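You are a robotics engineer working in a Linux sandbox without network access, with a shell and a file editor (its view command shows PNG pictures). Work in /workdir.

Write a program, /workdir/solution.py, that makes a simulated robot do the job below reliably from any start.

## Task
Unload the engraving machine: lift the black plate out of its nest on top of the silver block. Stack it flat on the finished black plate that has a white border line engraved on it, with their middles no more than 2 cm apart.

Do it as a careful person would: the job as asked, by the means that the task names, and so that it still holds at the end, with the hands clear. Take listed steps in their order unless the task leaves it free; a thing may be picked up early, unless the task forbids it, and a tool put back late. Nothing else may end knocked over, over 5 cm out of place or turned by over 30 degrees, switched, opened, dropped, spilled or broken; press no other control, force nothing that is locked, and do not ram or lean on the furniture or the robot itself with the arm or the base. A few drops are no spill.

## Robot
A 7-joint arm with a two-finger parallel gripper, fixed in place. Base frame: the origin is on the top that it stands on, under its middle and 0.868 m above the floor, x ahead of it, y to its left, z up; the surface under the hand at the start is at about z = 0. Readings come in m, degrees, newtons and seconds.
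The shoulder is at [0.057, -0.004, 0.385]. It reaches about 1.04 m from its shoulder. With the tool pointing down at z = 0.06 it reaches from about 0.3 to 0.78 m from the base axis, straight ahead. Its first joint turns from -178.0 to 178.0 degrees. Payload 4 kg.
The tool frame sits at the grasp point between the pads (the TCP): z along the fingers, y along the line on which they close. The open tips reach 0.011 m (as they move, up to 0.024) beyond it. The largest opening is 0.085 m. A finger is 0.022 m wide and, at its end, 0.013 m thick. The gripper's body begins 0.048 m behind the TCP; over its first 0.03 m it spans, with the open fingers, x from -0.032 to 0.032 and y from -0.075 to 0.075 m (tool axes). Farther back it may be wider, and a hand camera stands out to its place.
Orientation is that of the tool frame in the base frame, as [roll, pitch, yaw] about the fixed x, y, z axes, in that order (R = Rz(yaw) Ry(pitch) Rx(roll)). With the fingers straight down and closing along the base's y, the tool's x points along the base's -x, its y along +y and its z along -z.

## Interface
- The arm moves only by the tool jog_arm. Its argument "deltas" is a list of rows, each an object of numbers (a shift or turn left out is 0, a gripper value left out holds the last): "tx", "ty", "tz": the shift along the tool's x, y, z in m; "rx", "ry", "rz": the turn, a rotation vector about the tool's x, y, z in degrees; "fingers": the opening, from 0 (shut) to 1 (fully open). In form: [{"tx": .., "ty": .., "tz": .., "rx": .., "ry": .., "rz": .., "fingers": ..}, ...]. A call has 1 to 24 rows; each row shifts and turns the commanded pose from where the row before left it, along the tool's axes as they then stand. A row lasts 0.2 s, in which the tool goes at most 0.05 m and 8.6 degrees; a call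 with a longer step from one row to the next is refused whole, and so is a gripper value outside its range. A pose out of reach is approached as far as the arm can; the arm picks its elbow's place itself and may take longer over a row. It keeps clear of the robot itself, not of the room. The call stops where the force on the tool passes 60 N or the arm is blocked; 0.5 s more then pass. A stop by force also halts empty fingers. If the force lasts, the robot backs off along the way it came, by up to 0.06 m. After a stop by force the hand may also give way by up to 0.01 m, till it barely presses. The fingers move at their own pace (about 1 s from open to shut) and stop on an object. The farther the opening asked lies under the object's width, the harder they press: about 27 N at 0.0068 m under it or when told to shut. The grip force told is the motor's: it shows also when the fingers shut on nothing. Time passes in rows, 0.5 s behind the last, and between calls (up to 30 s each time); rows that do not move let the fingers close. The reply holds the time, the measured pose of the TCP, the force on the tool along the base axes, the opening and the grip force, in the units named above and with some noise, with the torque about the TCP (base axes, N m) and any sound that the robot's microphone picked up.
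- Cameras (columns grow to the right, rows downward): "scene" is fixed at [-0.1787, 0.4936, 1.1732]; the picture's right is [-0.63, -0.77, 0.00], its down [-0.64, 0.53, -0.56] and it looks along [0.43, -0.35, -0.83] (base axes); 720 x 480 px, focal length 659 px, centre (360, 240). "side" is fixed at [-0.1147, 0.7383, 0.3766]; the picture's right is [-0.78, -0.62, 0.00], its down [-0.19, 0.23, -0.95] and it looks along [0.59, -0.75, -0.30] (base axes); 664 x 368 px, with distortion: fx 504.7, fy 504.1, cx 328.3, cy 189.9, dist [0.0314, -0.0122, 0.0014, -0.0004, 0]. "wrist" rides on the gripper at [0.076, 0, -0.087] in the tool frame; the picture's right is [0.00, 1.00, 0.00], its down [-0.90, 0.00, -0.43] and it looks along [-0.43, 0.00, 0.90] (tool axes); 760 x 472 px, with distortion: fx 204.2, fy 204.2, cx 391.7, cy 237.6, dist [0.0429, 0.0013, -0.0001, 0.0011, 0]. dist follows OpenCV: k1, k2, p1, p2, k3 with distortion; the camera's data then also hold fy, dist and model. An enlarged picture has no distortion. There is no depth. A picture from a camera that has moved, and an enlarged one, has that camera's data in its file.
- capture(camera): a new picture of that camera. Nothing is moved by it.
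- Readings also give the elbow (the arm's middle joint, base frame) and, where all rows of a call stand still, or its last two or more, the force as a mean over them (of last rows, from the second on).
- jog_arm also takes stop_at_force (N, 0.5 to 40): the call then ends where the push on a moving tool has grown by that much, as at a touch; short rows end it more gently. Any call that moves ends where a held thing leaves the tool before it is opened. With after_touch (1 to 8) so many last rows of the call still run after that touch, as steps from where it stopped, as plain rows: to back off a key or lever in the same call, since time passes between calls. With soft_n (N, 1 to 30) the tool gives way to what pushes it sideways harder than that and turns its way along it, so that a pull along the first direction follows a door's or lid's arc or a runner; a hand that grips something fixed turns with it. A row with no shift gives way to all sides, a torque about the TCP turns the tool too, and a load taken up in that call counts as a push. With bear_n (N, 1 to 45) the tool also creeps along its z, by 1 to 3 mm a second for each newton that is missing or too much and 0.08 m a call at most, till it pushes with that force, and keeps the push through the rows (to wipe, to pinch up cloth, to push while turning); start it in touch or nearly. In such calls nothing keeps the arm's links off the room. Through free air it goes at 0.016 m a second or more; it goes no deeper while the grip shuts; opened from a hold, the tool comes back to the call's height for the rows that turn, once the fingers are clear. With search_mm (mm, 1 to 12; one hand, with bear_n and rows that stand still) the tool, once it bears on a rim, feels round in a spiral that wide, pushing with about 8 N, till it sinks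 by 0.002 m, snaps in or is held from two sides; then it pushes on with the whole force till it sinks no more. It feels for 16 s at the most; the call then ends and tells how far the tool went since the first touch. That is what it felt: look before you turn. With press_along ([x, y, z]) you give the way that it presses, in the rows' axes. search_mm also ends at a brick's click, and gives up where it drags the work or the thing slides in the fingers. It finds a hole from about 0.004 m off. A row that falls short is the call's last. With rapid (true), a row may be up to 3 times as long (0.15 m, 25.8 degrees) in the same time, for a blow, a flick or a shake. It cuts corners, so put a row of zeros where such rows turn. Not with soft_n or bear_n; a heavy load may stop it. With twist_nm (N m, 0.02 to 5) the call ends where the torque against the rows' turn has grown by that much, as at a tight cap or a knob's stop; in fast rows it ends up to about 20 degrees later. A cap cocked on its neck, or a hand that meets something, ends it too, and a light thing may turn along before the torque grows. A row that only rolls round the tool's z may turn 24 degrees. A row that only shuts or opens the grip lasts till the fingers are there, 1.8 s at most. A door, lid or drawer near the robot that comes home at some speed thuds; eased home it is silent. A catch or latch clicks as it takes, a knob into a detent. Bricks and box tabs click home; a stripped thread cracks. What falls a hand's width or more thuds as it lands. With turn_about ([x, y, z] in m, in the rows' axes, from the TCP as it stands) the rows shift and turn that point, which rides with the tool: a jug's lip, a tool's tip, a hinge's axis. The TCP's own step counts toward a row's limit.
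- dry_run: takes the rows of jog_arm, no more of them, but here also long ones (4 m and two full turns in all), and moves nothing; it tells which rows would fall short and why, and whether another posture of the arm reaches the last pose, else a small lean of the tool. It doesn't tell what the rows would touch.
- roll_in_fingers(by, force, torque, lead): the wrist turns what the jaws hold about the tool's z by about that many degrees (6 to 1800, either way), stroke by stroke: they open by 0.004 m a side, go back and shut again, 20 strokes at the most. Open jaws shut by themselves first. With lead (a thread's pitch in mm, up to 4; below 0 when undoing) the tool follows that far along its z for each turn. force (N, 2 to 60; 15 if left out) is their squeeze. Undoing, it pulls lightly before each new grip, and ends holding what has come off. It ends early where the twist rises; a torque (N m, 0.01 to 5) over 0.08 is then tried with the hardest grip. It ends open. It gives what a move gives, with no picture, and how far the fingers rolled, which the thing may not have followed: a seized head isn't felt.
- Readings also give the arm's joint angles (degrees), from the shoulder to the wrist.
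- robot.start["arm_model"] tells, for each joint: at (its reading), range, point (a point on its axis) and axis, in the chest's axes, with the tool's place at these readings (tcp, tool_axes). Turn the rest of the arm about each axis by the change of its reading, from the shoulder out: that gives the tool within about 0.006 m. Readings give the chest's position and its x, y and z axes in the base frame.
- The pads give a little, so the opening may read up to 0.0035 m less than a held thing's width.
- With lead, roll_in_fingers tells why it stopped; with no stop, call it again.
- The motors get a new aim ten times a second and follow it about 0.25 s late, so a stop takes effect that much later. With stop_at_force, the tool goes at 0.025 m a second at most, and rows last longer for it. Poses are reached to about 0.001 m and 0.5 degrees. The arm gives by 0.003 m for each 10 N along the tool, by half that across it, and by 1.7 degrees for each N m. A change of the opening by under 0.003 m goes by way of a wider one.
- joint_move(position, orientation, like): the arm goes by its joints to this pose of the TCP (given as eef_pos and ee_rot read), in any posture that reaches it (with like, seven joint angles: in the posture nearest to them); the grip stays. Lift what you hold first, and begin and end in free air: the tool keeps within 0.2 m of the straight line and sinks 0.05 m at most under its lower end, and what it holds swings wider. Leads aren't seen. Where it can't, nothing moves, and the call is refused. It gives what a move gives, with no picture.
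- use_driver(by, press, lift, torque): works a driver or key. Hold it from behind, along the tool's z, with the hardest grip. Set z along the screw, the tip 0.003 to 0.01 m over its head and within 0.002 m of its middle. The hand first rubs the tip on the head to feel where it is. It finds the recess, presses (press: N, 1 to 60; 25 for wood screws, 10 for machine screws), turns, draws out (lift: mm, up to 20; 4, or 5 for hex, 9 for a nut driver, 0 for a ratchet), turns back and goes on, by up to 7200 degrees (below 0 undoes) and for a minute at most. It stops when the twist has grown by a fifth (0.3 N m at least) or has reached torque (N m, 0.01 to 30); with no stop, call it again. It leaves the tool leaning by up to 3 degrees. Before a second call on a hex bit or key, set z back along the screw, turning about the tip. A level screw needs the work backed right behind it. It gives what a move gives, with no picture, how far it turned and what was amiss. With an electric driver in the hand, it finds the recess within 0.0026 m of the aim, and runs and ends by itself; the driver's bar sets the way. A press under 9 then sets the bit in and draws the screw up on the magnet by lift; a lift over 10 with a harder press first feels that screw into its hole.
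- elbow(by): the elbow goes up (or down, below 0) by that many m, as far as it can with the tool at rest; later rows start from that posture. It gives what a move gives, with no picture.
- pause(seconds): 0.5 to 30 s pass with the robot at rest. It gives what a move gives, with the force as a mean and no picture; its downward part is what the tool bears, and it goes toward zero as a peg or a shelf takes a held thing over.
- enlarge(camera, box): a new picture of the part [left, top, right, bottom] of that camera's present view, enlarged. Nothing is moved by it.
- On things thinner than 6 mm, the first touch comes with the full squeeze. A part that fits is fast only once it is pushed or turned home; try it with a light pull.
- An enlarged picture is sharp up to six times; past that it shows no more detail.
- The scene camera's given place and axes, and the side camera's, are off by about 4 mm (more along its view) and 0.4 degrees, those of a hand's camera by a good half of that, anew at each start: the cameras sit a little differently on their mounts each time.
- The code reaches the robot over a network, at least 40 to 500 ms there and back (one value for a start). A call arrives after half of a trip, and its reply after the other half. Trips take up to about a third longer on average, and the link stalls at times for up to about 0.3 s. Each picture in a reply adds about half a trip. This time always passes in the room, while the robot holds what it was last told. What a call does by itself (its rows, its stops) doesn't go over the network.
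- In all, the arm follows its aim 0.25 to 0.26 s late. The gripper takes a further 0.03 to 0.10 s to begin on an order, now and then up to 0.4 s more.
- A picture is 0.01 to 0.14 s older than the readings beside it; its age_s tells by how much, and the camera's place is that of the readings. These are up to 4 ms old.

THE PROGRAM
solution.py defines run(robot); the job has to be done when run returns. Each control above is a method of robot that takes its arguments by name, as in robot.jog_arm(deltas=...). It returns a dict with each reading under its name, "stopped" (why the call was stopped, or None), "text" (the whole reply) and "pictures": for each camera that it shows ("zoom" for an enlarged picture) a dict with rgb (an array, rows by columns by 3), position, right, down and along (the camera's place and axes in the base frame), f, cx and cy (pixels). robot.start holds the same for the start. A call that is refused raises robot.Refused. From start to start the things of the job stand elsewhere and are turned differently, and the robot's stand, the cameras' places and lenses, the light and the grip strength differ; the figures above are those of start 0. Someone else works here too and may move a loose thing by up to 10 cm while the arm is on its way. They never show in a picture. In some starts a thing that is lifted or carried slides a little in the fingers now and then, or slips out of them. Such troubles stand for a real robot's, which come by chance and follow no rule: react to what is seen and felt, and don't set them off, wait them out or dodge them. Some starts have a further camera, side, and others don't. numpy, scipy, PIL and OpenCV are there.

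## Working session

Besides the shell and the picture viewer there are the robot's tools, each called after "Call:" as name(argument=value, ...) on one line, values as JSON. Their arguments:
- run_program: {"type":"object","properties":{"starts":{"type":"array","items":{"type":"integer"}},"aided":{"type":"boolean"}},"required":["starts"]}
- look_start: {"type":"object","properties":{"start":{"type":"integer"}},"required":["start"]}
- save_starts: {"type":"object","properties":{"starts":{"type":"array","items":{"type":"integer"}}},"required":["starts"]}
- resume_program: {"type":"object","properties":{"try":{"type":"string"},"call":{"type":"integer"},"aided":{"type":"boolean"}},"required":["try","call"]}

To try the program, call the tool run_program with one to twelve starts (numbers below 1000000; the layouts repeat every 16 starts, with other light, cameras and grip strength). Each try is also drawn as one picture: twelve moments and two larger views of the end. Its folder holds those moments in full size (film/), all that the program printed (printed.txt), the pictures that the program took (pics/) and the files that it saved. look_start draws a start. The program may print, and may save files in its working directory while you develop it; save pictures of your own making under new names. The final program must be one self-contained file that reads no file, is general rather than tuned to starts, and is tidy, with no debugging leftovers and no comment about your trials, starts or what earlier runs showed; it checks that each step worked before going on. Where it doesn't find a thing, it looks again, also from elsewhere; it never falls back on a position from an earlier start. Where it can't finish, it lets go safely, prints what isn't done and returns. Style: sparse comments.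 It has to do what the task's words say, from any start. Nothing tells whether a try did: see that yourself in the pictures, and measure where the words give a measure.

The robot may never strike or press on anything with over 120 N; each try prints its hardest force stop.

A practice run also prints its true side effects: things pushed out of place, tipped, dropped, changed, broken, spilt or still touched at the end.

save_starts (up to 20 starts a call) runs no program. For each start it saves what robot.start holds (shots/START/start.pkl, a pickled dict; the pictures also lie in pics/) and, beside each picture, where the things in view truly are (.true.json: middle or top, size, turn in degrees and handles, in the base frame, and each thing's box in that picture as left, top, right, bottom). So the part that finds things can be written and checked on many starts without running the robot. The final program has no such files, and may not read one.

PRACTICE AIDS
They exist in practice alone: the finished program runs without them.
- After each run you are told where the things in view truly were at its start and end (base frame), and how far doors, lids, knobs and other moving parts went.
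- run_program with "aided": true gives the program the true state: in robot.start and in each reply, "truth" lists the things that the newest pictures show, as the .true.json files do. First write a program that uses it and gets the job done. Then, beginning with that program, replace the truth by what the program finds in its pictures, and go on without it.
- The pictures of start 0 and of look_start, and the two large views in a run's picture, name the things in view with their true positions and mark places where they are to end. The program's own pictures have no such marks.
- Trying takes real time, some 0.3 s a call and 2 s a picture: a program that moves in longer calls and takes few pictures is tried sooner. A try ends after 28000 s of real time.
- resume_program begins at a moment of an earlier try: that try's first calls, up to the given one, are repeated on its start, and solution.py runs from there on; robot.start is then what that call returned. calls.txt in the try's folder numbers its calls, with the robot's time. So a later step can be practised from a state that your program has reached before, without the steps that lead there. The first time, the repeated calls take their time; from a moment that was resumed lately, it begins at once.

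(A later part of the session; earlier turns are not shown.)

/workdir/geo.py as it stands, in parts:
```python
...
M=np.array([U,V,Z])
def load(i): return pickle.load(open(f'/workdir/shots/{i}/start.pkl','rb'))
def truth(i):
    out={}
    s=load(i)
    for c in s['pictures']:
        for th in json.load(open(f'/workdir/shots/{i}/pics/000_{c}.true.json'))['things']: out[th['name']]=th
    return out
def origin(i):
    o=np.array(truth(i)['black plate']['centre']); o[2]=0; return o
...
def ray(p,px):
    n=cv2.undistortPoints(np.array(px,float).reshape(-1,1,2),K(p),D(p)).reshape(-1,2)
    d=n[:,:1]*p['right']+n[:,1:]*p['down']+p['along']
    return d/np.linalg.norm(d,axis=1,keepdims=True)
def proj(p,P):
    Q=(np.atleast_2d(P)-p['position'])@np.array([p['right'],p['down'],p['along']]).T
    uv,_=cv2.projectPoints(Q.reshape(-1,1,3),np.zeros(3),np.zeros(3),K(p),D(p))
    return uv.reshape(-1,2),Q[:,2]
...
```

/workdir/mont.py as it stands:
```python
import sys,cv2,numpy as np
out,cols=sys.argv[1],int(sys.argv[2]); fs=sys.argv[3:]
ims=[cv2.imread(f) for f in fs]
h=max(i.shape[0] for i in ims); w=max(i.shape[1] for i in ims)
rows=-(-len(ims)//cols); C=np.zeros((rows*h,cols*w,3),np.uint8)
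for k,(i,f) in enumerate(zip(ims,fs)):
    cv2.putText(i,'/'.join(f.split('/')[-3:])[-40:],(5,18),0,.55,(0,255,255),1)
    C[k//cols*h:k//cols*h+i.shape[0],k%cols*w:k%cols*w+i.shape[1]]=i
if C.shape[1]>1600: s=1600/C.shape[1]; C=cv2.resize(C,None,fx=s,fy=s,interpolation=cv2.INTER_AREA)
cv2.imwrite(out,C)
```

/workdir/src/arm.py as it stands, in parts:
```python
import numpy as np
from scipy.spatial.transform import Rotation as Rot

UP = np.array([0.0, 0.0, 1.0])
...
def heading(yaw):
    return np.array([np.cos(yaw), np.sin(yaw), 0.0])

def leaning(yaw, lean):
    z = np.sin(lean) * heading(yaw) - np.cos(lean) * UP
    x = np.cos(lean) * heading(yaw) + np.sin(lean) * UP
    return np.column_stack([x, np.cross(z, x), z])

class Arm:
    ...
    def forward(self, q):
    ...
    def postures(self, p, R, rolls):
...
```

```bash
cd /workdir; head -3 runs/003_start4/printed.txt; ls runs/003_start4/pics/*.png; python3 mont.py pics/m.png 2 $(ls runs/003_start4/pics/*.png | grep -v 000_ | head -8)
```

```text
jm [-0.45, -0.05, 0.15] [ True] 13.8 None p [-0.4501 -0.0498  0.1504] rot [ 0.08  0.2  -0.28] q [81.7, 54.9, 30.8, 101.5, 27.2, 44.3, -127.0] F [0.3, -0.7, 0.3] want [  81.1   54.6   30.   101.6   27.9   44.4 -127.7] fk [0.0003 0.0002 0.0004]
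jm [-0.35, -0.03, 0.12] [ True] 18.7 None p [-0.3497 -0.0298  0.1201] rot [-0.07 -0.2   0.07] q [90.4, 85.1, 78.2, 101.9, -52.5, 43.8, -52.8] F [-0.9, -1.1, -0.1] want [ 90.9  86.8  80.  102.  -54.8  45.4 -51.2] fk [-0.0001  0.0001  0.0001]
jog [0, 0, 0.02] 19.6 None p [-0.3495 -0.0292  0.1399] rot [ 0.03 -0.3   0.07] q [90.5, 83.1, 79.6, 102.1, -50.8, 44.7, -52.1] F [-0.1, 0.0, -0.6] want None fk [ 0.0003  0.0001 -0.    ]
runs/003_start4/pics/000_scene.png
runs/003_start4/pics/000_side.png
runs/003_start4/pics/000_wrist.png
runs/003_start4/pics/003_wrist.png
runs/003_start4/pics/005_wrist.png
runs/003_start4/pics/014_scene.png
runs/003_start4/pics/015_wrist.png
runs/003_start4/pics/017_wrist.png
runs/003_start4/pics/019_wrist.png
runs/003_start4/pics/020_scene.png
runs/003_start4/pics/021_side.png
runs/003_start4/pics/024_wrist.png
```

View /workdir/pics/m.png

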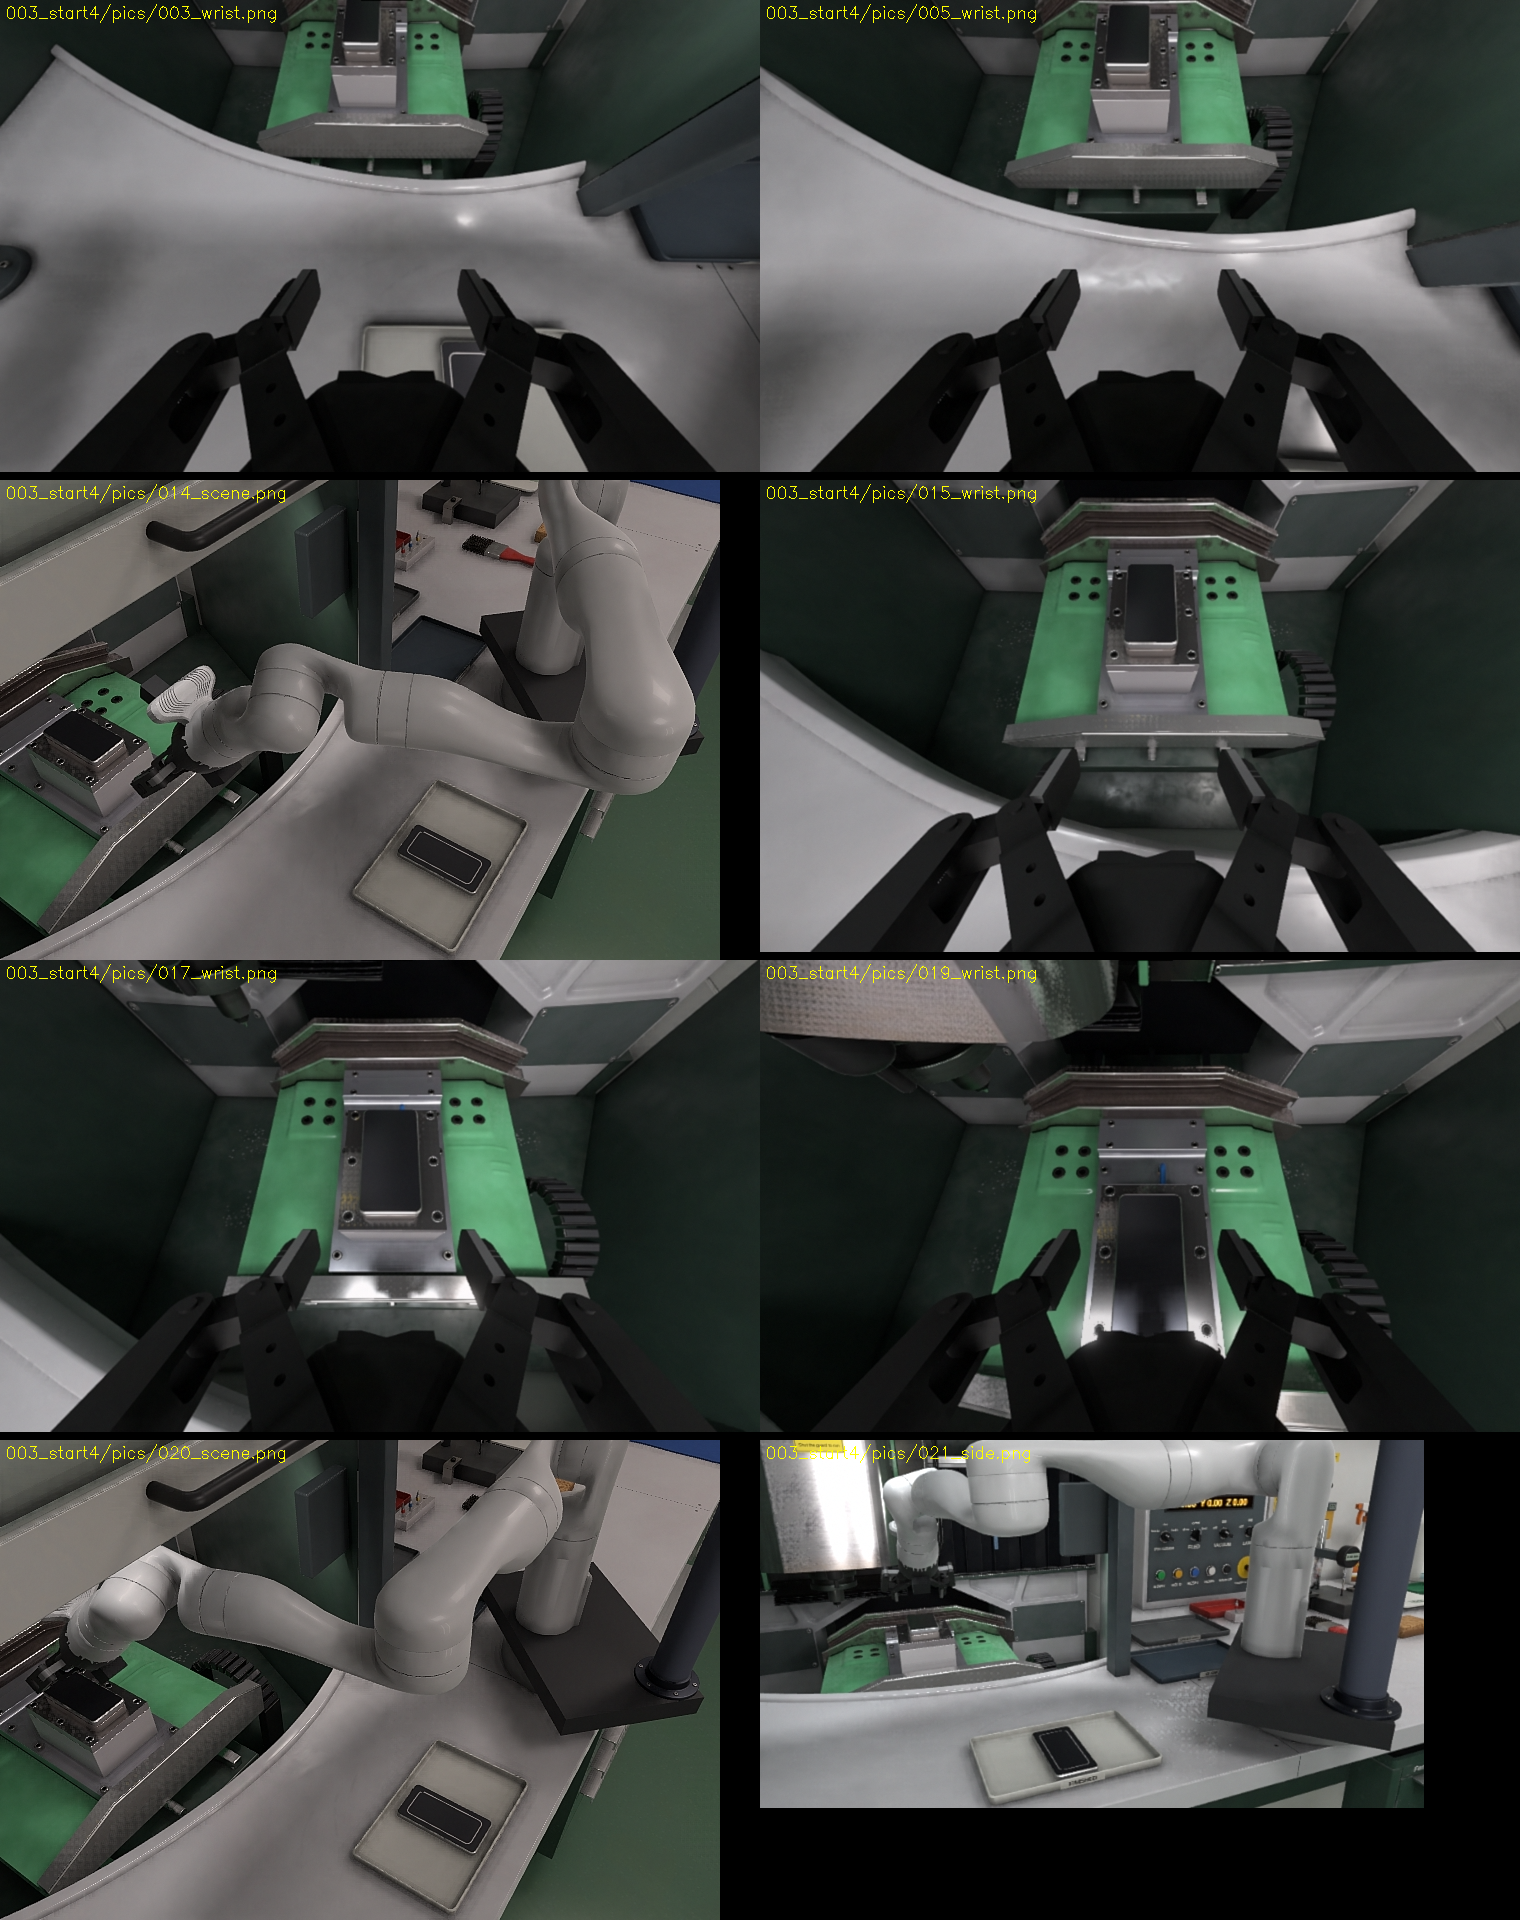

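```bash
cd /workdir; cat >> geo.py <<'E'
def loadpic(f):
    p=json.load(open(f.replace('.png','.json')))
    for k in ('position','right','down','along'): p[k]=np.array(p[k])
    p['rgb']=cv2.imread(f)[:,:,::-1].copy(); return p
def rect(p,c,a,b,ha,hb,res):
    A,B=np.meshgrid(np.arange(-ha,ha,res),np.arange(-hb,hb,res))
    uv,_=proj(p,(c+A[...,None]*a+B[...,None]*b).reshape(-1,3))
    uv=uv.reshape(*A.shape,2).astype(np.float32)
    return cv2.remap(p['rgb'],uv[...,0],uv[...,1],cv2.INTER_LINEAR)
E
python3 - <<'E'
from geo import *
d='runs/002_start2/pics/'
a=rect(loadpic(d+'002_zoom.png'),np.array([.338,.31,.011]),U,-V,.08,.05,.0002)
b=rect(loadpic(d+'001_zoom.png'),np.array([.826,.018,.056]),U,-V,.08,.05,.0002)
c=rect(loadpic(d+'001_zoom.png'),np.array([.826,.018,.046])-.06*U,-V,-Z,.04,.025,.0001)
e=rect(loadpic(d+'003_zoom.png'),np.array([.826,.018,.046])-.06*U,-V,-Z,.04,.025,.0001)
cv2.imwrite('pics/m.png',np.vstack([np.hstack([a,b]),np.hstack([c,e])])[:,:,::-1])
E
```

```text
(no output)
```

View /workdir/pics/m.png

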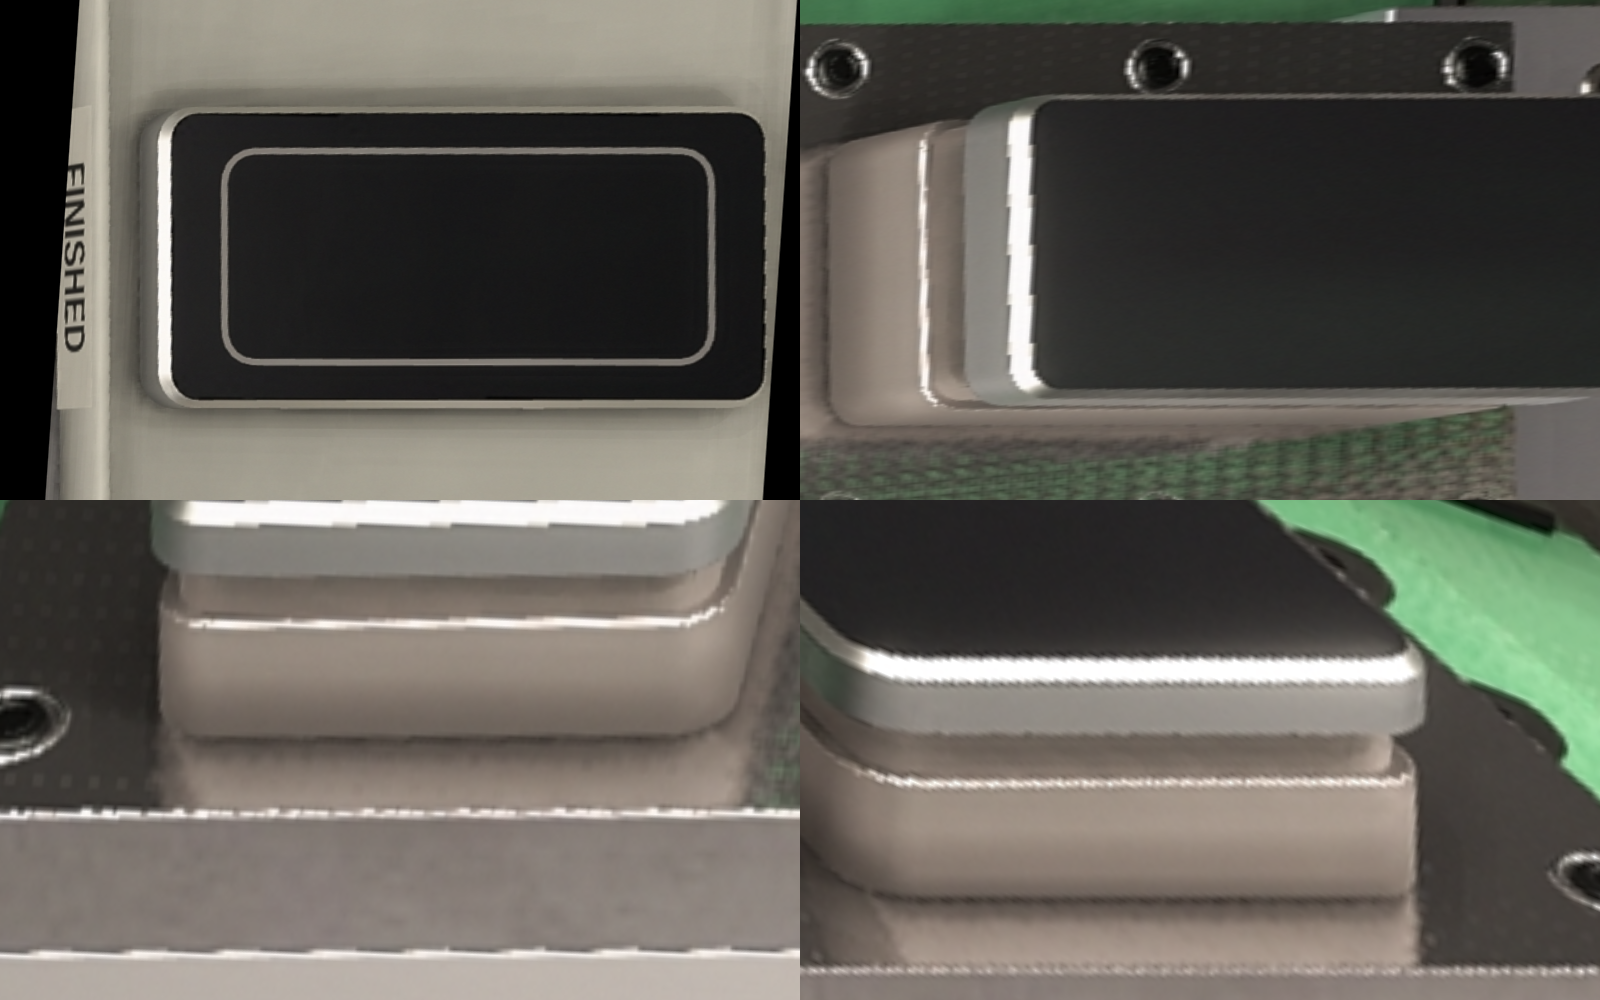

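```bash
cd /workdir; python3 - <<'E'
from geo import *
p=load(0)['pictures']['scene']
for n,x,y in [('mast mid',580,243),('joint',632,112),('head tl',520,70),('head tr',690,50),('head bl',535,148),('head br',690,115)]:
    d=ray(p,[x,y])[0]; o=p['position']
    t=np.linspace(0.2,1.3,1000); P=o+t[:,None]*d; k=np.argmin(np.linalg.norm(P[:,:2]-[-.06,.165],axis=1)); print(n,P[k])
E
cat > src/plan.py <<'E'


class Cell:
    """The machine's fixed parts as boxes about its nest; axes: into the machine, to its left, up."""

    BOXES = np.array([
        [[-0.335, -0.36, 0.448], [-0.28, 0.6, 2.0]],     # raised door
        [[-0.385, -0.24, 0.48], [-0.3, 0.05, 0.51]],     # its handle
        [[-0.335, -0.36, 0.0], [0.7, -0.32, 2.0]],       # post and side wall
        [[-0.28, -0.33, 0.22], [-0.235, -0.235, 0.365]],  # mirror
        [[0.09, -0.02, 0.15], [0.5, 0.32, 1.0]],         # spindle head
        [[-0.65, 0.22, 0.0], [-0.4, 0.45, 0.38]],        # pendant
        [[0.01, -1.2, 0.0], [0.3, -0.36, 2.0]]])         # control panel

    def __init__(self, nest):
        self.origin = nest * [1, 1, 0]
        self.yaw = 0.0

    def aim(self, yaw):
        self.yaw = yaw
        self.axes = np.array([heading(yaw), heading(yaw + np.pi / 2), UP])
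        return self

    def local(self, p):
        return (p - self.origin) @ self.axes.T

    def place(self, inward, left, up):
        return self.origin + np.array([inward, left, up]) @ self.axes


def box_distance(points, boxes):
    d = np.maximum(boxes[:, 0] - points[..., None, :], points[..., None, :] - boxes[:, 1])
    return np.linalg.norm(np.maximum(d, 0), axis=-1) + np.minimum(d.max(-1), 0)


class Planner:
    """Chooses postures that keep the links off the machine and off the robot's own stand."""

    HAND = np.array([[0.076, 0, -0.087, 0.028], [0.06, 0.025, -0.165, 0.03], [0.06, -0.025, -0.165, 0.03],
                     [0, 0.05, -0.06, 0.028], [0, -0.05, -0.06, 0.028], [-0.05, 0, -0.125, 0.03],
                     [0, 0.048, -0.01, 0.016], [0, -0.048, -0.01, 0.016]])
    STAND = np.array([[[-0.11, -0.165, 0.0], [0.125, 0.2, 0.095]], [[-0.1, 0.08, 0.8], [0.0, 0.25, 0.95]]])
    MAST = np.array([-0.06, 0.165])
    ROLLS = np.radians(np.arange(-20, 116, 5))
    LEAST = 0.012

    def __init__(self, arm, cell):
        self.arm, self.cell = arm, cell

    def gaps(self, q):
        """Free distance round each posture, one column for each obstacle; the last is the bench."""
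        joints, axes, tcp, rot = self.arm.forward(q)
        balls = []
        for a, b, ra, rb, n in [(joints[:, 1], joints[:, 3], 0.055, 0.055, 9), (joints[:, 3], joints[:, 5], 0.052, 0.045, 8),
                                (joints[:, 5], tcp - 0.075 * rot[:, :, 2], 0.045, 0.045, 7)]:
            balls += [(a + s * (b - a), ra + s * (rb - ra)) for s in np.linspace(0, 1, n)]
        balls += [(joints[:, j] + s * axes[:, j], r) for j, s, r in
                  [(3, 0.03, 0.052), (3, -0.03, 0.052), (5, 0.025, 0.042), (5, -0.025, 0.042)]]
        balls += [(tcp + rot @ part[:3], part[3]) for part in self.HAND]
        centres, radii = np.stack([c for c, _ in balls], 1), np.array([r for _, r in balls])
        column = centres - self.arm.points[0]
        column[..., 2] = np.maximum(centres[..., 2] - self.arm.points[1, 2], 0)
        column = np.linalg.norm(column, axis=-1) - 0.05
        column[:, :9] = 1
        mast = np.linalg.norm(centres[..., :2] - self.MAST, axis=-1) - 0.035
        d = np.concatenate([box_distance(self.cell.local(centres), self.cell.BOXES), box_distance(centres, self.STAND),
                            np.stack([column, mast, centres[..., 2] - 0.06], -1)], -1)
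        return (d - radii[:, None]).min(1)

    @staticmethod
    def crowding(gaps):
        return (np.maximum(0.08 - gaps, 0) ** 3).sum(-1) / 0.04 ** 3

    def along(self, poses, now=None):
        """Postures for a row of tool poses, with the elbow swung smoothly to where there is most room."""
        trail, total = [], np.zeros(1)
        before = None if now is None else now[None]
        for p, R in poses:
            q, ok = self.arm.postures(p, R, self.ROLLS)
            gaps = self.gaps(q)[:, :-1]
            cost = np.where(ok & (gaps.min(1) > self.LEAST), self.crowding(gaps) + 3 * np.maximum(0.5 - q[:, 5], 0), np.inf)
            step = np.zeros((len(q), 1, 7)) if before is None else q[:, None] - before
            options = total + np.where(np.abs(step).max(2) < 0.55, 2 * (step ** 2).sum(2), np.inf)
            trail.append((q, options.argmin(1)))
            total, before = options.min(1) + cost, q
        if not np.isfinite(total.min()):
            return None
        k, path = total.argmin(), []
        for q, parent in reversed(trail):
            path.append(q[k])
            k = parent[k]
        return path[::-1]

    def between(self, a, b):
        """A joint path between far-apart postures, bent round obstacles by two free corners."""
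        rng = np.random.default_rng(0)
        share = np.linspace(0, 1, 13)[1:, None]

        def sample(corners):
            nodes = np.concatenate([np.tile(a, (len(corners), 1, 1)), corners, np.tile(b, (len(corners), 1, 1))], 1)
            legs = np.diff(nodes, axis=1)
            q = (nodes[:, :-1, None] + share * legs[:, :, None]).reshape(len(corners), -1, 7)
            gaps = self.gaps(q.reshape(-1, 7)).reshape(*q.shape[:2], -1)
            return q, gaps, self.crowding(gaps).mean(1) + 0.1 * (legs ** 2).sum((1, 2))

        straight = a + np.array([[1 / 3], [2 / 3]]) * (b - a)
        tucked = straight.copy()
        tucked[:, :6] = [[a[0], -0.15, 0, 2.4, 0, 0.9], [b[0], -0.15, 0, 2.4, 0, 0.9]]
        for mean in (straight, tucked):
            spread = np.full((2, 7), 0.25)
            for _ in range(12):
                corners = np.clip(mean + spread * rng.normal(size=(60, 2, 7)), self.arm.low + 0.08, self.arm.high - 0.08)
                corners[0] = mean
                q, gaps, cost = sample(corners)
                best = np.argsort(cost)[:10]
                mean, spread = corners[best].mean(0), 0.5 * (spread + corners[best].std(0))
            if gaps[best[0]].min() > min(0.025, self.gaps(np.array([a, b])).min() - 0.005):
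                return q[best[0]][2::3]
        return None
E
cat > tplan.py <<'E'
import time
from geo import *
exec(open('src/arm.py').read()+open('src/plan.py').read())
def line(pts,R,step=.06):
    out=[]
    for a,b in zip(pts,pts[1:]):
        n=max(1,int(np.ceil(np.linalg.norm(b-a)/step))); out+=[(a+(b-a)*k/n,R) for k in range(1,n+1)]
    return out
for i in range(16):
    s=load(i); arm=Arm(s); cell=Cell(origin(i)).aim(np.radians(-45)); pl=Planner(arm,cell); R=leaning(cell.yaw,np.radians(45))
    f=np.array(truth(i)['engraved plate']['centre'])
    t=time.time()
    front=cell.place(-.42,-.08,.15)
    path=pl.along([(front,R)]+line([front,cell.place(-.13,0,.12),cell.place(0,0,.1),cell.place(0,0,.07)],R))
    t1=time.time()
    tr=pl.between(arm.at,path[0])
    t2=time.time()
    back=pl.along(line([cell.place(0,0,.11),cell.place(-.3,-.04,.11),f+[0,0,.08],f+[0,0,.02]],R),path[-1])
    print(i,'t %.1f %.1f'%(t1-t,t2-t1),'start gap',pl.gaps(arm.at[None]).min().round(3),'in',np.degrees(np.array(path)[:,2]).round(),pl.gaps(np.array(path))[:,:-1].min().round(3),'transit',None if tr is None else pl.gaps(tr).min(0).round(3))
    print('    back',None if back is None else (np.degrees(np.array(back)[:,2]).round(),pl.gaps(np.array(back))[:,:-1].min(0).round(3),np.degrees(back[-1]).round()))
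    if i in (0,9) and tr is not None: print(np.c_[np.degrees(tr).round(),cell.local(arm.forward(tr)[2]).round(2)])
E
python3 tplan.py
```

```text
mast mid [-0.0609  0.1645  0.7244]
joint [-0.054   0.1669  0.8695]
head tl [0.0079 0.2091 0.8855]
head tr [-0.0674  0.1628  0.9257]
head bl [-0.0105  0.1928  0.8162]
head br [-0.0842  0.1583  0.8849]
0 t 0.2 3.5 start gap 0.033 in [40. 45. 50. 55. 60. 65. 75. 80. 85. 90. 90.] 0.055 transit None
    back (array([85., 75., 65., 60., 55., 50., 45., 35., 25., 15.,  5.,  5.]), array([0.063, 0.08 , 0.148, 0.139, 0.12 , 0.184, 0.292, 0.149, 0.204, 0.289, 0.066]), array([  79.,   67.,    5.,   96.,   44.,   52., -159.]))
1 t 0.2 1.4 start gap 0.096 in [35. 45. 55. 60. 65. 70. 75. 80. 85. 85. 85.] 0.057 transit [0.112 0.094 0.115 0.175 0.493 0.156 0.462 0.235 0.13  0.3   0.057 0.077]
    back (array([85., 80., 75., 70., 65., 55., 45., 35., 20., 10.,  0.,  0.]), array([0.064, 0.088, 0.149, 0.139, 0.12 , 0.178, 0.292, 0.095, 0.186, 0.235, 0.061]), array([  79.,   66.,    0.,  106.,   50.,   50., -171.]))
2 t 0.3 3.1 start gap 0.033 in [40. 45. 50. 55. 60. 65. 75. 80. 85. 90. 90.] 0.054 transit None
    back (array([85., 75., 65., 60., 55., 50., 45., 35., 25., 15.,  5.,  5.]), array([0.063, 0.08 , 0.148, 0.139, 0.12 , 0.184, 0.292, 0.153, 0.206, 0.294, 0.066]), array([  78.,   67.,    5.,   96.,   44.,   52., -158.]))
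3 t 0.2 1.5 start gap 0.113 in [35. 45. 55. 60. 65. 70. 75. 80. 85. 85. 85.] 0.057 transit [0.124 0.114 0.133 0.167 0.463 0.157 0.472 0.235 0.139 0.3   0.057 0.077]
    back (array([85., 80., 75., 70., 65., 55., 45., 35., 20., 10.,  0.,  0.,  5.]), array([0.064, 0.088, 0.149, 0.139, 0.12 , 0.177, 0.292, 0.042, 0.167, 0.195, 0.038]), array([  90.,   65.,    5.,  110.,   41.,   45., -171.]))
4 t 0.2 1.6 start gap 0.083 in [35. 45. 55. 60. 65. 70. 75. 80. 85. 85. 85.] 0.058 transit [0.095 0.091 0.095 0.158 0.49  0.205 0.442 0.23  0.123 0.288 0.058 0.077]
    back (array([85., 80., 75., 70., 65., 55., 45., 35., 20., 10.,  0.,  0.]), array([0.064, 0.088, 0.149, 0.139, 0.12 , 0.178, 0.292, 0.106, 0.191, 0.246, 0.062]), array([  78.,   66.,    0.,  104.,   50.,   51., -169.]))
5 t 0.4 2.0 start gap -0.019 in [35. 45. 55. 60. 65. 70. 75. 80. 85. 85. 85.] 0.057 transit [0.092 0.042 0.143 0.148 0.493 0.222 0.463 0.103 0.067 0.18  0.057 0.076]
    back (array([85., 80., 75., 70., 65., 55., 45., 35., 25., 15.,  5.,  0.,  5.]), array([0.064, 0.088, 0.149, 0.139, 0.12 , 0.178, 0.292, 0.043, 0.167, 0.194, 0.039]), array([  89.,   65.,    5.,  110.,   41.,   45., -171.]))
6 t 0.2 1.5 start gap 0.074 in [40. 45. 50. 55. 60. 65. 75. 80. 85. 90. 90.] 0.054 transit [0.093 0.081 0.093 0.173 0.492 0.183 0.439 0.235 0.14  0.316 0.057 0.076]
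    back (array([85., 75., 65., 60., 55., 50., 45., 35., 25., 15.,  5.,  5.]), array([0.063, 0.08 , 0.148, 0.139, 0.12 , 0.183, 0.292, 0.109, 0.186, 0.231, 0.066]), array([  79.,   65.,    5.,  109.,   51.,   45., -170.]))
7 t 0.3 1.8 start gap 0.002 in [45. 50. 55. 60. 65. 70. 75. 80. 85. 90. 90.] 0.052 transit [0.073 0.089 0.073 0.176 0.493 0.222 0.393 0.234 0.076 0.287 0.059 0.073]
    back (array([85., 75., 65., 60., 55., 50., 45., 35., 25., 15.,  5., -5., -5.]), array([0.062, 0.079, 0.135, 0.134, 0.12 , 0.186, 0.292, 0.143, 0.211, 0.297, 0.069]), array([  77.,   68.,   -5.,   91.,   47.,   62., -164.]))
8 t 0.2 1.7 start gap 0.001 in [45. 50. 55. 60. 65. 70. 80. 85. 90. 95. 90.] 0.038 transit [0.087 0.081 0.087 0.149 0.493 0.222 0.348 0.187 0.07  0.203 0.058 0.069]
    back (array([85., 75., 65., 60., 55., 50., 40., 30., 20., 10.,  5.,  5.]), array([0.06 , 0.078, 0.091, 0.1  , 0.12 , 0.19 , 0.292, 0.225, 0.246, 0.317, 0.066]), array([  78.,   72.,    5.,   75.,   37.,   64., -147.]))
9 t 0.2 2.0 start gap 0.059 in [45. 50. 55. 60. 65. 70. 75. 80. 85. 90. 90.] 0.052 transit [0.045 0.102 0.045 0.11  0.48  0.222 0.149 0.094 0.027 0.051 0.053 0.061]
    back (array([85., 75., 65., 60., 55., 50., 45., 35., 25., 15.,  5.,  5.]), array([0.062, 0.079, 0.135, 0.134, 0.12 , 0.187, 0.292, 0.181, 0.219, 0.317, 0.071]), array([  77.,   68.,    5.,   90.,   43.,   55., -154.]))
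[[   7.      9.     39.    112.     -6.     60.   -136.     -0.21   -0.49    0.34]
 [  16.     -1.     43.    121.     -1.     58.   -133.     -0.26   -0.51    0.34]
 [  25.    -10.     47.    130.      5.     56.   -130.     -0.32   -0.52    0.32]
 [  34.    -20.     51.    139.     10.     54.   -127.     -0.37   -0.53    0.3 ]
 [  43.     -8.     40.    136.      4.     56.   -124.     -0.41   -0.48    0.29]
 [  51.      3.     30.    134.     -3.     57.   -121.     -0.47   -0.45    0.28]
 [  60.     15.     19.    131.     -9.     59.   -119.     -0.55   -0.44    0.25]
 [  69.     27.      9.    129.    -16.     60.   -116.     -0.63   -0.48    0.22]
 [  72.     36.     18.    119.    -10.     57.   -113.     -0.59   -0.38    0.18]
 [  75.     45.     27.    109.     -4.     53.   -110.     -0.53   -0.28    0.14]
 [  78.     54.     36.     99.      1.     49.   -108.     -0.47   -0.18    0.13]
 [  82.     63.     45.     89.      7.     46.   -105.     -0.42   -0.08    0.15]]
10 t 0.3 1.7 start gap 0.07 in [35. 45. 55. 60. 65. 70. 75. 80. 85. 85. 85.] 0.057 transit [0.082 0.082 0.082 0.168 0.487 0.186 0.429 0.235 0.127 0.3   0.057 0.076]
    back (array([85., 80., 75., 70., 65., 55., 45., 35., 20., 10.,  0.,  0.,  5.]), array([0.064, 0.088, 0.149, 0.139, 0.12 , 0.177, 0.292, 0.043, 0.166, 0.199, 0.036]), array([  91.,   65.,    5.,  109.,   39.,   46., -170.]))
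11 t 0.2 1.6 start gap 0.107 in [35. 45. 55. 60. 65. 70. 75. 80. 85. 85. 85.] 0.057 transit [0.143 0.124 0.16  0.176 0.479 0.135 0.478 0.235 0.134 0.3   0.057 0.079]
    back (array([85., 80., 75., 70., 65., 55., 45., 35., 20., 10.,  0.,  0.]), array([0.064, 0.088, 0.149, 0.139, 0.12 , 0.177, 0.292, 0.109, 0.192, 0.249, 0.062]), array([  78.,   66.,    0.,  103.,   49.,   51., -169.]))
12 t 0.2 1.7 start gap 0.066 in [35. 45. 55. 60. 65. 75. 80. 85. 90. 90. 90.] 0.049 transit [0.12  0.114 0.129 0.148 0.463 0.179 0.451 0.2   0.076 0.253 0.049 0.076]
    back (array([85., 80., 70., 60., 55., 50., 45., 35., 20., 10.,  5., 10.]), array([0.065, 0.087, 0.145, 0.139, 0.12 , 0.176, 0.292, 0.04 , 0.164, 0.179, 0.034]), array([  91.,   66.,   10.,  115.,   41.,   39., -170.]))
13 t 0.2 2.2 start gap 0.07 in [35. 45. 55. 60. 65. 70. 75. 80. 85. 85. 85.] 0.057 transit [0.082 0.081 0.082 0.167 0.487 0.185 0.428 0.235 0.127 0.301 0.057 0.076]
    back (array([85., 80., 75., 70., 65., 55., 45., 35., 20., 10.,  0.,  0.]), array([0.064, 0.088, 0.149, 0.139, 0.12 , 0.177, 0.292, 0.101, 0.188, 0.241, 0.062]), array([  78.,   66.,    0.,  105.,   50.,   51., -170.]))
14 t 0.2 2.1 start gap 0.046 in [35. 45. 55. 60. 65. 75. 80. 85. 90. 90. 90.] 0.049 transit [0.087 0.076 0.095 0.159 0.465 0.178 0.44  0.198 0.109 0.253 0.049 0.075]
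    back (array([85., 80., 70., 60., 55., 50., 45., 35., 20., 10.,  5., 10.]), array([0.065, 0.087, 0.145, 0.139, 0.12 , 0.176, 0.292, 0.04 , 0.164, 0.179, 0.034]), array([  91.,   65.,   10.,  115.,   41.,   39., -170.]))
15 t 0.2 1.6 start gap 0.07 in [35. 45. 55. 60. 65. 70. 75. 80. 85. 85. 85.] 0.057 transit [0.083 0.082 0.083 0.165 0.488 0.191 0.429 0.235 0.127 0.295 0.058 0.076]
    back (array([85., 80., 75., 70., 65., 55., 45., 35., 20., 10.,  0.,  0.]), array([0.064, 0.088, 0.149, 0.139, 0.12 , 0.178, 0.292, 0.101, 0.189, 0.241, 0.062]), array([  78.,   66.,    0.,  105.,   50.,   51., -170.]))
```

```bash
cd /workdir; cat > t2.py <<'E'
from geo import *
exec(open('src/arm.py').read()+open('src/plan.py').read().replace("            if gaps[best[0]].min() >","            print(cost[best[0]],gaps[best[0]].min(0).round(3),np.degrees(mean).round())\n            if gaps[best[0]].min() >"))
for i in (0,5,7,8,9):
    s=load(i); arm=Arm(s); cell=Cell(origin(i)).aim(np.radians(-45)); pl=Planner(arm,cell); R=leaning(cell.yaw,np.radians(45))
    print(i,pl.gaps(arm.at[None]).round(3)); print(cell.local(arm.forward(arm.at[None])[0][0]).round(3)[3:])
    q,ok=arm.postures(cell.place(-.42,-.08,.15),R,np.radians([40.]))
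    pl.between(arm.at,q[0])
E
python3 t2.py; python3 - <<'E'
import cv2,numpy as np
a=[cv2.imread(f'/workdir/shots/{i}/pics/000_{c}.png') for i,c in [(5,'scene'),(7,'scene'),(7,'side'),(8,'side')]]
a=[cv2.resize(x,(720,440)) for x in a]
cv2.imwrite('/workdir/pics/m.png',np.vstack([np.hstack(a[:2]),np.hstack(a[2:])]))
E
```

```text
0 [[0.087 0.26  0.087 0.174 0.469 0.723 0.033 0.235 0.213 0.305 0.116 0.214]]
[[-0.349 -0.528  0.765]
 [-0.176 -0.53   0.649]
 [-0.088 -0.534  0.59 ]
 [-0.088 -0.533  0.423]]
2.03385540697782 [0.002 0.069 0.002 0.082 0.493 0.222 0.05  0.08  0.031 0.054 0.057 0.064] [[ -45.   -1.   45.  137.   -1.   56. -119.]
 [  62.   12.   -1.  140.   -4.   43. -117.]]
1.6973366844096522 [0.043 0.07  0.029 0.09  0.481 0.222 0.052 0.131 0.013 0.056 0.057 0.081] [[ -25.    6.   22.  140.    2.   48. -131.]
 [  58.  -21.    5.  140.    2.   49. -128.]]
5 [[ 0.025 -0.019  0.06   0.067  0.459  0.361  0.375  0.235  0.078  0.175  0.07   0.175]]
[[-0.648 -0.3    0.733]
 [-0.492 -0.237  0.611]
 [-0.41  -0.206  0.55 ]
 [-0.41  -0.206  0.383]]
0.7311902993239934 [0.044 0.004 0.087 0.092 0.485 0.222 0.403 0.089 0.067 0.175 0.05  0.075] [[  82.   42.    2.  108.  -23.   62. -143.]
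 [  71.   40.   28.  113.   -2.   52. -133.]]
7 [[0.03  0.002 0.048 0.089 0.473 0.342 0.361 0.235 0.166 0.29  0.119 0.229]]
[[-0.433 -0.455  0.766]
 [-0.434 -0.276  0.659]
 [-0.432 -0.185  0.604]
 [-0.432 -0.185  0.437]]
0.8464357747958704 [0.058 0.031 0.063 0.123 0.493 0.217 0.371 0.235 0.081 0.297 0.065 0.073] [[ 62.  26. -26.  99.   5.  55.  57.]
 [ 67.  38.   8.  90.   9.  51. -27.]]
8 [[0.001 0.056 0.001 0.059 0.509 0.495 0.33  0.235 0.117 0.182 0.119 0.191]]
[[-0.401 -0.562  0.788]
 [-0.404 -0.414  0.641]
 [-0.403 -0.339  0.566]
 [-0.403 -0.339  0.399]]
1.0066972260685338 [0.03  0.056 0.03  0.089 0.493 0.222 0.335 0.184 0.071 0.188 0.063 0.071] [[ 63.  25. -43. 110.  12.  54.  60.]
 [ 66.  39.   1.  86.  12.  58. -24.]]
9 [[0.091 0.23  0.059 0.104 0.446 0.676 0.094 0.235 0.157 0.255 0.118 0.258]]
[[-0.424 -0.515  0.783]
 [-0.242 -0.493  0.683]
 [-0.149 -0.485  0.633]
 [-0.149 -0.485  0.466]]
1.0872727083482419 [0.034 0.084 0.034 0.098 0.454 0.222 0.114 0.094 0.026 0.054 0.065 0.067] [[  34.  -19.   50.  139.   10.   54. -129.]
 [  74.   33.   11.  127.   -7.   54. -126.]]
```

```bash
cd /workdir; python3 - <<'E'
from geo import *
ims=[]
for i,c in [(0,'scene'),(13,'scene'),(7,'side'),(1,'side'),(5,'scene'),(7,'scene')]:
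    p=load(i)['pictures'][c]; o=origin(i)
    im=rect(p,o+M.T@[-.36,-.1,.495],-V,-Z,.3,.08,.0008).copy()
    for v in np.arange(-.3,.2,.05):
        x=int((-(v+.1)+.3)/.0008); cv2.line(im,(x,0),(x,12),(255,255,0)); cv2.putText(im,'%.2f'%v,(x-15,25),0,.35,(255,255,0))
    cv2.line(im,(0,100),(20,100),(255,0,0)); cv2.putText(im,f'{i} {c}',(5,190),0,.5,(255,255,0))
    ims.append(im)
cv2.imwrite('pics/m.png',np.vstack([np.hstack(ims[k:k+2]) for k in (0,2,4)])[:,:,::-1])
E
```

```text
(no output)
```

View /workdir/pics/m.png

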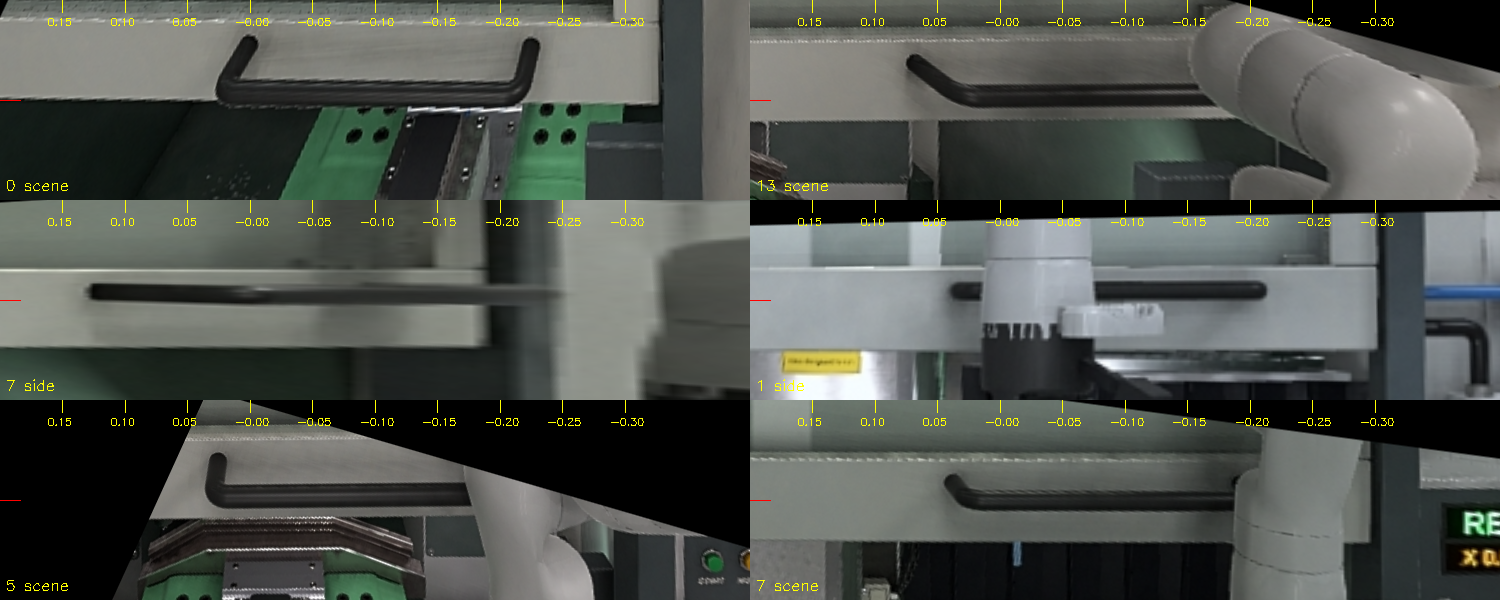

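```bash
cd /workdir; python3 - <<'E'
s=open('src/plan.py').read()
s=s.replace("[[-0.335, -0.36, 0.448], [-0.28, 0.6, 2.0]], ","[[-0.32, -0.36, 0.446], [-0.28, 0.6, 2.0]],  ").replace("[[-0.385, -0.24, 0.48], [-0.3, 0.05, 0.51]], ","[[-0.367, -0.22, 0.49], [-0.3, 0.035, 0.51]],").replace("[[-0.335, -0.36, 0.0], [0.7, -0.32, 2.0]], ","[[-0.33, -0.358, 0.0], [0.7, -0.322, 2.0]],")
i=s.index("    def between")
s=s[:i]+'''    def between(self, a, b):
        """A joint path between far-apart postures, bent away from obstacles like an elastic band."""
        share = np.linspace(0, 1, 7)[1:, None]
        least = np.minimum(0.02, self.gaps(np.array([a, b])).min(0) - 0.002)

        def sample(corners):
            nodes = np.concatenate([np.tile(a, (len(corners), 1, 1)), corners, np.tile(b, (len(corners), 1, 1))], 1)
            legs = np.diff(nodes, axis=1)
            q = np.concatenate([nodes[:, :1] + 0.04 * legs[:, :1],
                                (nodes[:, :-1, None] + share * legs[:, :, None]).reshape(len(corners), -1, 7)], 1)
            gaps = self.gaps(q.reshape(-1, 7)).reshape(*q.shape[:2], -1)
            return q, gaps, self.crowding(gaps).mean(1) + 0.2 * (legs ** 2).sum((1, 2))

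        def slope(x):
            cost = sample(np.vstack([x, x + 1e-4 * np.eye(len(x))]).reshape(len(x) + 1, -1, 7))[2]
            return cost[0], (cost[1:] - cost[0]) / 1e-4

        straight = np.linspace(a, b, 7)[1:-1]
        tucked = straight.copy()
        tucked[:4, 1:6] = [-0.1, 0.3, 2.4, 0, 0.9]
        for guess in (straight, tucked):
            bounds = np.tile(np.c_[self.arm.low + 0.06, self.arm.high - 0.06], (len(guess), 1))
            corners = minimize(slope, guess.ravel(), jac=True, method='L-BFGS-B', bounds=bounds, options={'maxiter': 50}).x
            q, gaps, _ = sample(corners.reshape(1, -1, 7))
            if (gaps[0] > least).all():
                return q[0, 3::3]
        return None
'''
open('src/plan.py','w').write(s)
s=open('src/arm.py').read().replace("from scipy.spatial","from scipy.optimize import least_squares, minimize\nfrom scipy.spatial")
open('src/arm.py','w').write(s)
E
sed -i "s/i in (0,9) and/i in (0,5) and/; /print('    back'/d" tplan.py; python3 tplan.py
```

```text
0 t 0.2 11.8 start gap 0.033 in [40. 45. 50. 55. 60. 65. 70. 75. 80. 85. 85.] 0.053 transit [0.056 0.077 0.041 0.1   0.486 0.222 0.112 0.162 0.032 0.047 0.057 0.081]
[[ -24.     20.     20.    111.     -4.     57.   -131.     -0.18   -0.54    0.27]
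 [ -13.     15.     30.    123.     -3.     57.   -130.     -0.28   -0.54    0.26]
 [  -3.     10.     40.    130.     -2.     55.   -128.     -0.32   -0.55    0.26]
 [   7.      5.     50.    137.     -1.     52.   -127.     -0.37   -0.55    0.26]
 [  26.     -7.     42.    139.     -3.     52.   -123.     -0.4    -0.45    0.28]
 [  44.    -20.     34.    141.     -5.     52.   -118.     -0.47   -0.4     0.31]
 [  49.    -15.     28.    137.     -6.     51.   -119.     -0.49   -0.36    0.32]
 [  54.     -9.     23.    133.     -8.     50.   -119.     -0.51   -0.32    0.32]
 [  59.     15.     25.    124.     -3.     48.   -119.     -0.48   -0.27    0.25]
 [  65.     38.     28.    116.      1.     45.   -118.     -0.44   -0.24    0.17]
 [  74.     48.     34.    107.      9.     43.   -117.     -0.42   -0.17    0.15]
 [  82.     58.     40.     99.     17.     40.   -115.     -0.42   -0.08    0.15]]
1 t 0.2 1.4 start gap 0.106 in [35. 45. 55. 60. 65. 70. 75. 80. 85. 85. 85.] 0.057 transit [0.125 0.11  0.119 0.157 0.468 0.145 0.46  0.235 0.15  0.3   0.057 0.077]
2 t 0.2 13.1 start gap 0.033 in [40. 45. 50. 55. 60. 65. 70. 75. 80. 85. 85.] 0.053 transit [0.057 0.077 0.041 0.1   0.485 0.222 0.112 0.16  0.031 0.048 0.057 0.081]
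3 t 0.3 2.8 start gap 0.116 in [35. 45. 55. 60. 65. 70. 75. 80. 85. 85. 85.] 0.057 transit [0.139 0.137 0.139 0.157 0.466 0.151 0.459 0.235 0.154 0.3   0.057 0.077]
4 t 0.2 2.3 start gap 0.088 in [35. 45. 55. 60. 65. 70. 75. 80. 85. 85. 85.] 0.057 transit [0.107 0.104 0.098 0.148 0.465 0.184 0.44  0.235 0.141 0.3   0.058 0.077]
5 t 0.2 4.1 start gap -0.001 in [35. 45. 55. 60. 65. 70. 75. 80. 85. 85. 85.] 0.057 transit [0.117 0.07  0.102 0.093 0.445 0.222 0.409 0.079 0.078 0.135 0.054 0.079]
[[  81.     36.     59.    124.    -36.     54.   -153.     -0.51   -0.22    0.19]
 [  84.     39.     40.    123.    -32.     53.   -151.     -0.6    -0.26    0.16]
 [  79.     40.     40.    122.    -26.     52.   -148.     -0.55   -0.25    0.15]
 [  74.     42.     39.    120.    -20.     50.   -146.     -0.5    -0.24    0.15]
 [  74.     43.     39.    119.    -14.     48.   -143.     -0.47   -0.23    0.15]
 [  73.     44.     38.    117.     -8.     47.   -141.     -0.45   -0.22    0.15]
 [  73.     46.     38.    116.     -2.     45.   -139.     -0.43   -0.21    0.15]
 [  73.     47.     37.    115.      4.     43.   -136.     -0.41   -0.19    0.15]
 [  74.     49.     37.    113.     10.     42.   -134.     -0.39   -0.17    0.15]
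 [  74.     50.     36.    112.     16.     40.   -131.     -0.38   -0.15    0.15]
 [  78.     52.     36.    111.     22.     38.   -129.     -0.4    -0.11    0.15]
 [  83.     54.     35.    109.     28.     37.   -127.     -0.42   -0.08    0.15]]
6 t 0.3 2.2 start gap 0.082 in [40. 45. 50. 55. 60. 65. 70. 75. 80. 85. 85.] 0.053 transit [0.104 0.087 0.094 0.144 0.457 0.187 0.436 0.235 0.177 0.316 0.057 0.077]
7 t 0.2 2.6 start gap 0.02 in [45. 50. 55. 60. 65. 70. 75. 80. 85. 90. 90.] 0.051 transit [0.085 0.124 0.077 0.156 0.484 0.219 0.397 0.235 0.131 0.302 0.059 0.075]
8 t 0.2 4.1 start gap 0.006 in [45. 50. 55. 60. 65. 70. 75. 80. 85. 90. 90.] 0.043 transit [0.123 0.141 0.116 0.141 0.479 0.222 0.363 0.194 0.073 0.202 0.058 0.075]
9 t 0.2 11.9 start gap 0.061 in [45. 50. 55. 60. 65. 70. 75. 80. 85. 90. 90.] 0.051 transit [0.074 0.086 0.069 0.11  0.485 0.222 0.142 0.178 0.041 0.069 0.059 0.081]
10 t 0.2 2.9 start gap 0.075 in [35. 45. 55. 60. 65. 70. 75. 80. 85. 85. 85.] 0.057 transit [0.095 0.088 0.085 0.146 0.463 0.188 0.427 0.235 0.148 0.3   0.057 0.077]
11 t 0.2 2.8 start gap 0.107 in [35. 45. 55. 60. 65. 70. 75. 80. 85. 85. 85.] 0.057 transit [0.152 0.153 0.166 0.169 0.476 0.146 0.471 0.235 0.142 0.3   0.057 0.077]
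12 t 0.2 2.9 start gap 0.066 in [35. 45. 55. 60. 65. 75. 80. 85. 85. 85. 85.] 0.049 transit [0.133 0.142 0.134 0.135 0.449 0.177 0.439 0.2   0.079 0.253 0.049 0.077]
13 t 0.2 1.8 start gap 0.075 in [35. 45. 55. 60. 65. 70. 75. 80. 85. 85. 85.] 0.057 transit [0.094 0.087 0.085 0.146 0.463 0.189 0.426 0.235 0.148 0.301 0.057 0.077]
14 t 0.2 1.7 start gap 0.064 in [35. 45. 55. 60. 65. 75. 80. 85. 85. 85. 85.] 0.049 transit [0.098 0.079 0.098 0.136 0.443 0.162 0.437 0.2   0.143 0.253 0.049 0.077]
15 t 0.2 1.8 start gap 0.075 in [35. 45. 55. 60. 65. 70. 75. 80. 85. 85. 85.] 0.057 transit [0.095 0.087 0.085 0.146 0.464 0.189 0.427 0.235 0.148 0.3   0.058 0.077]
```

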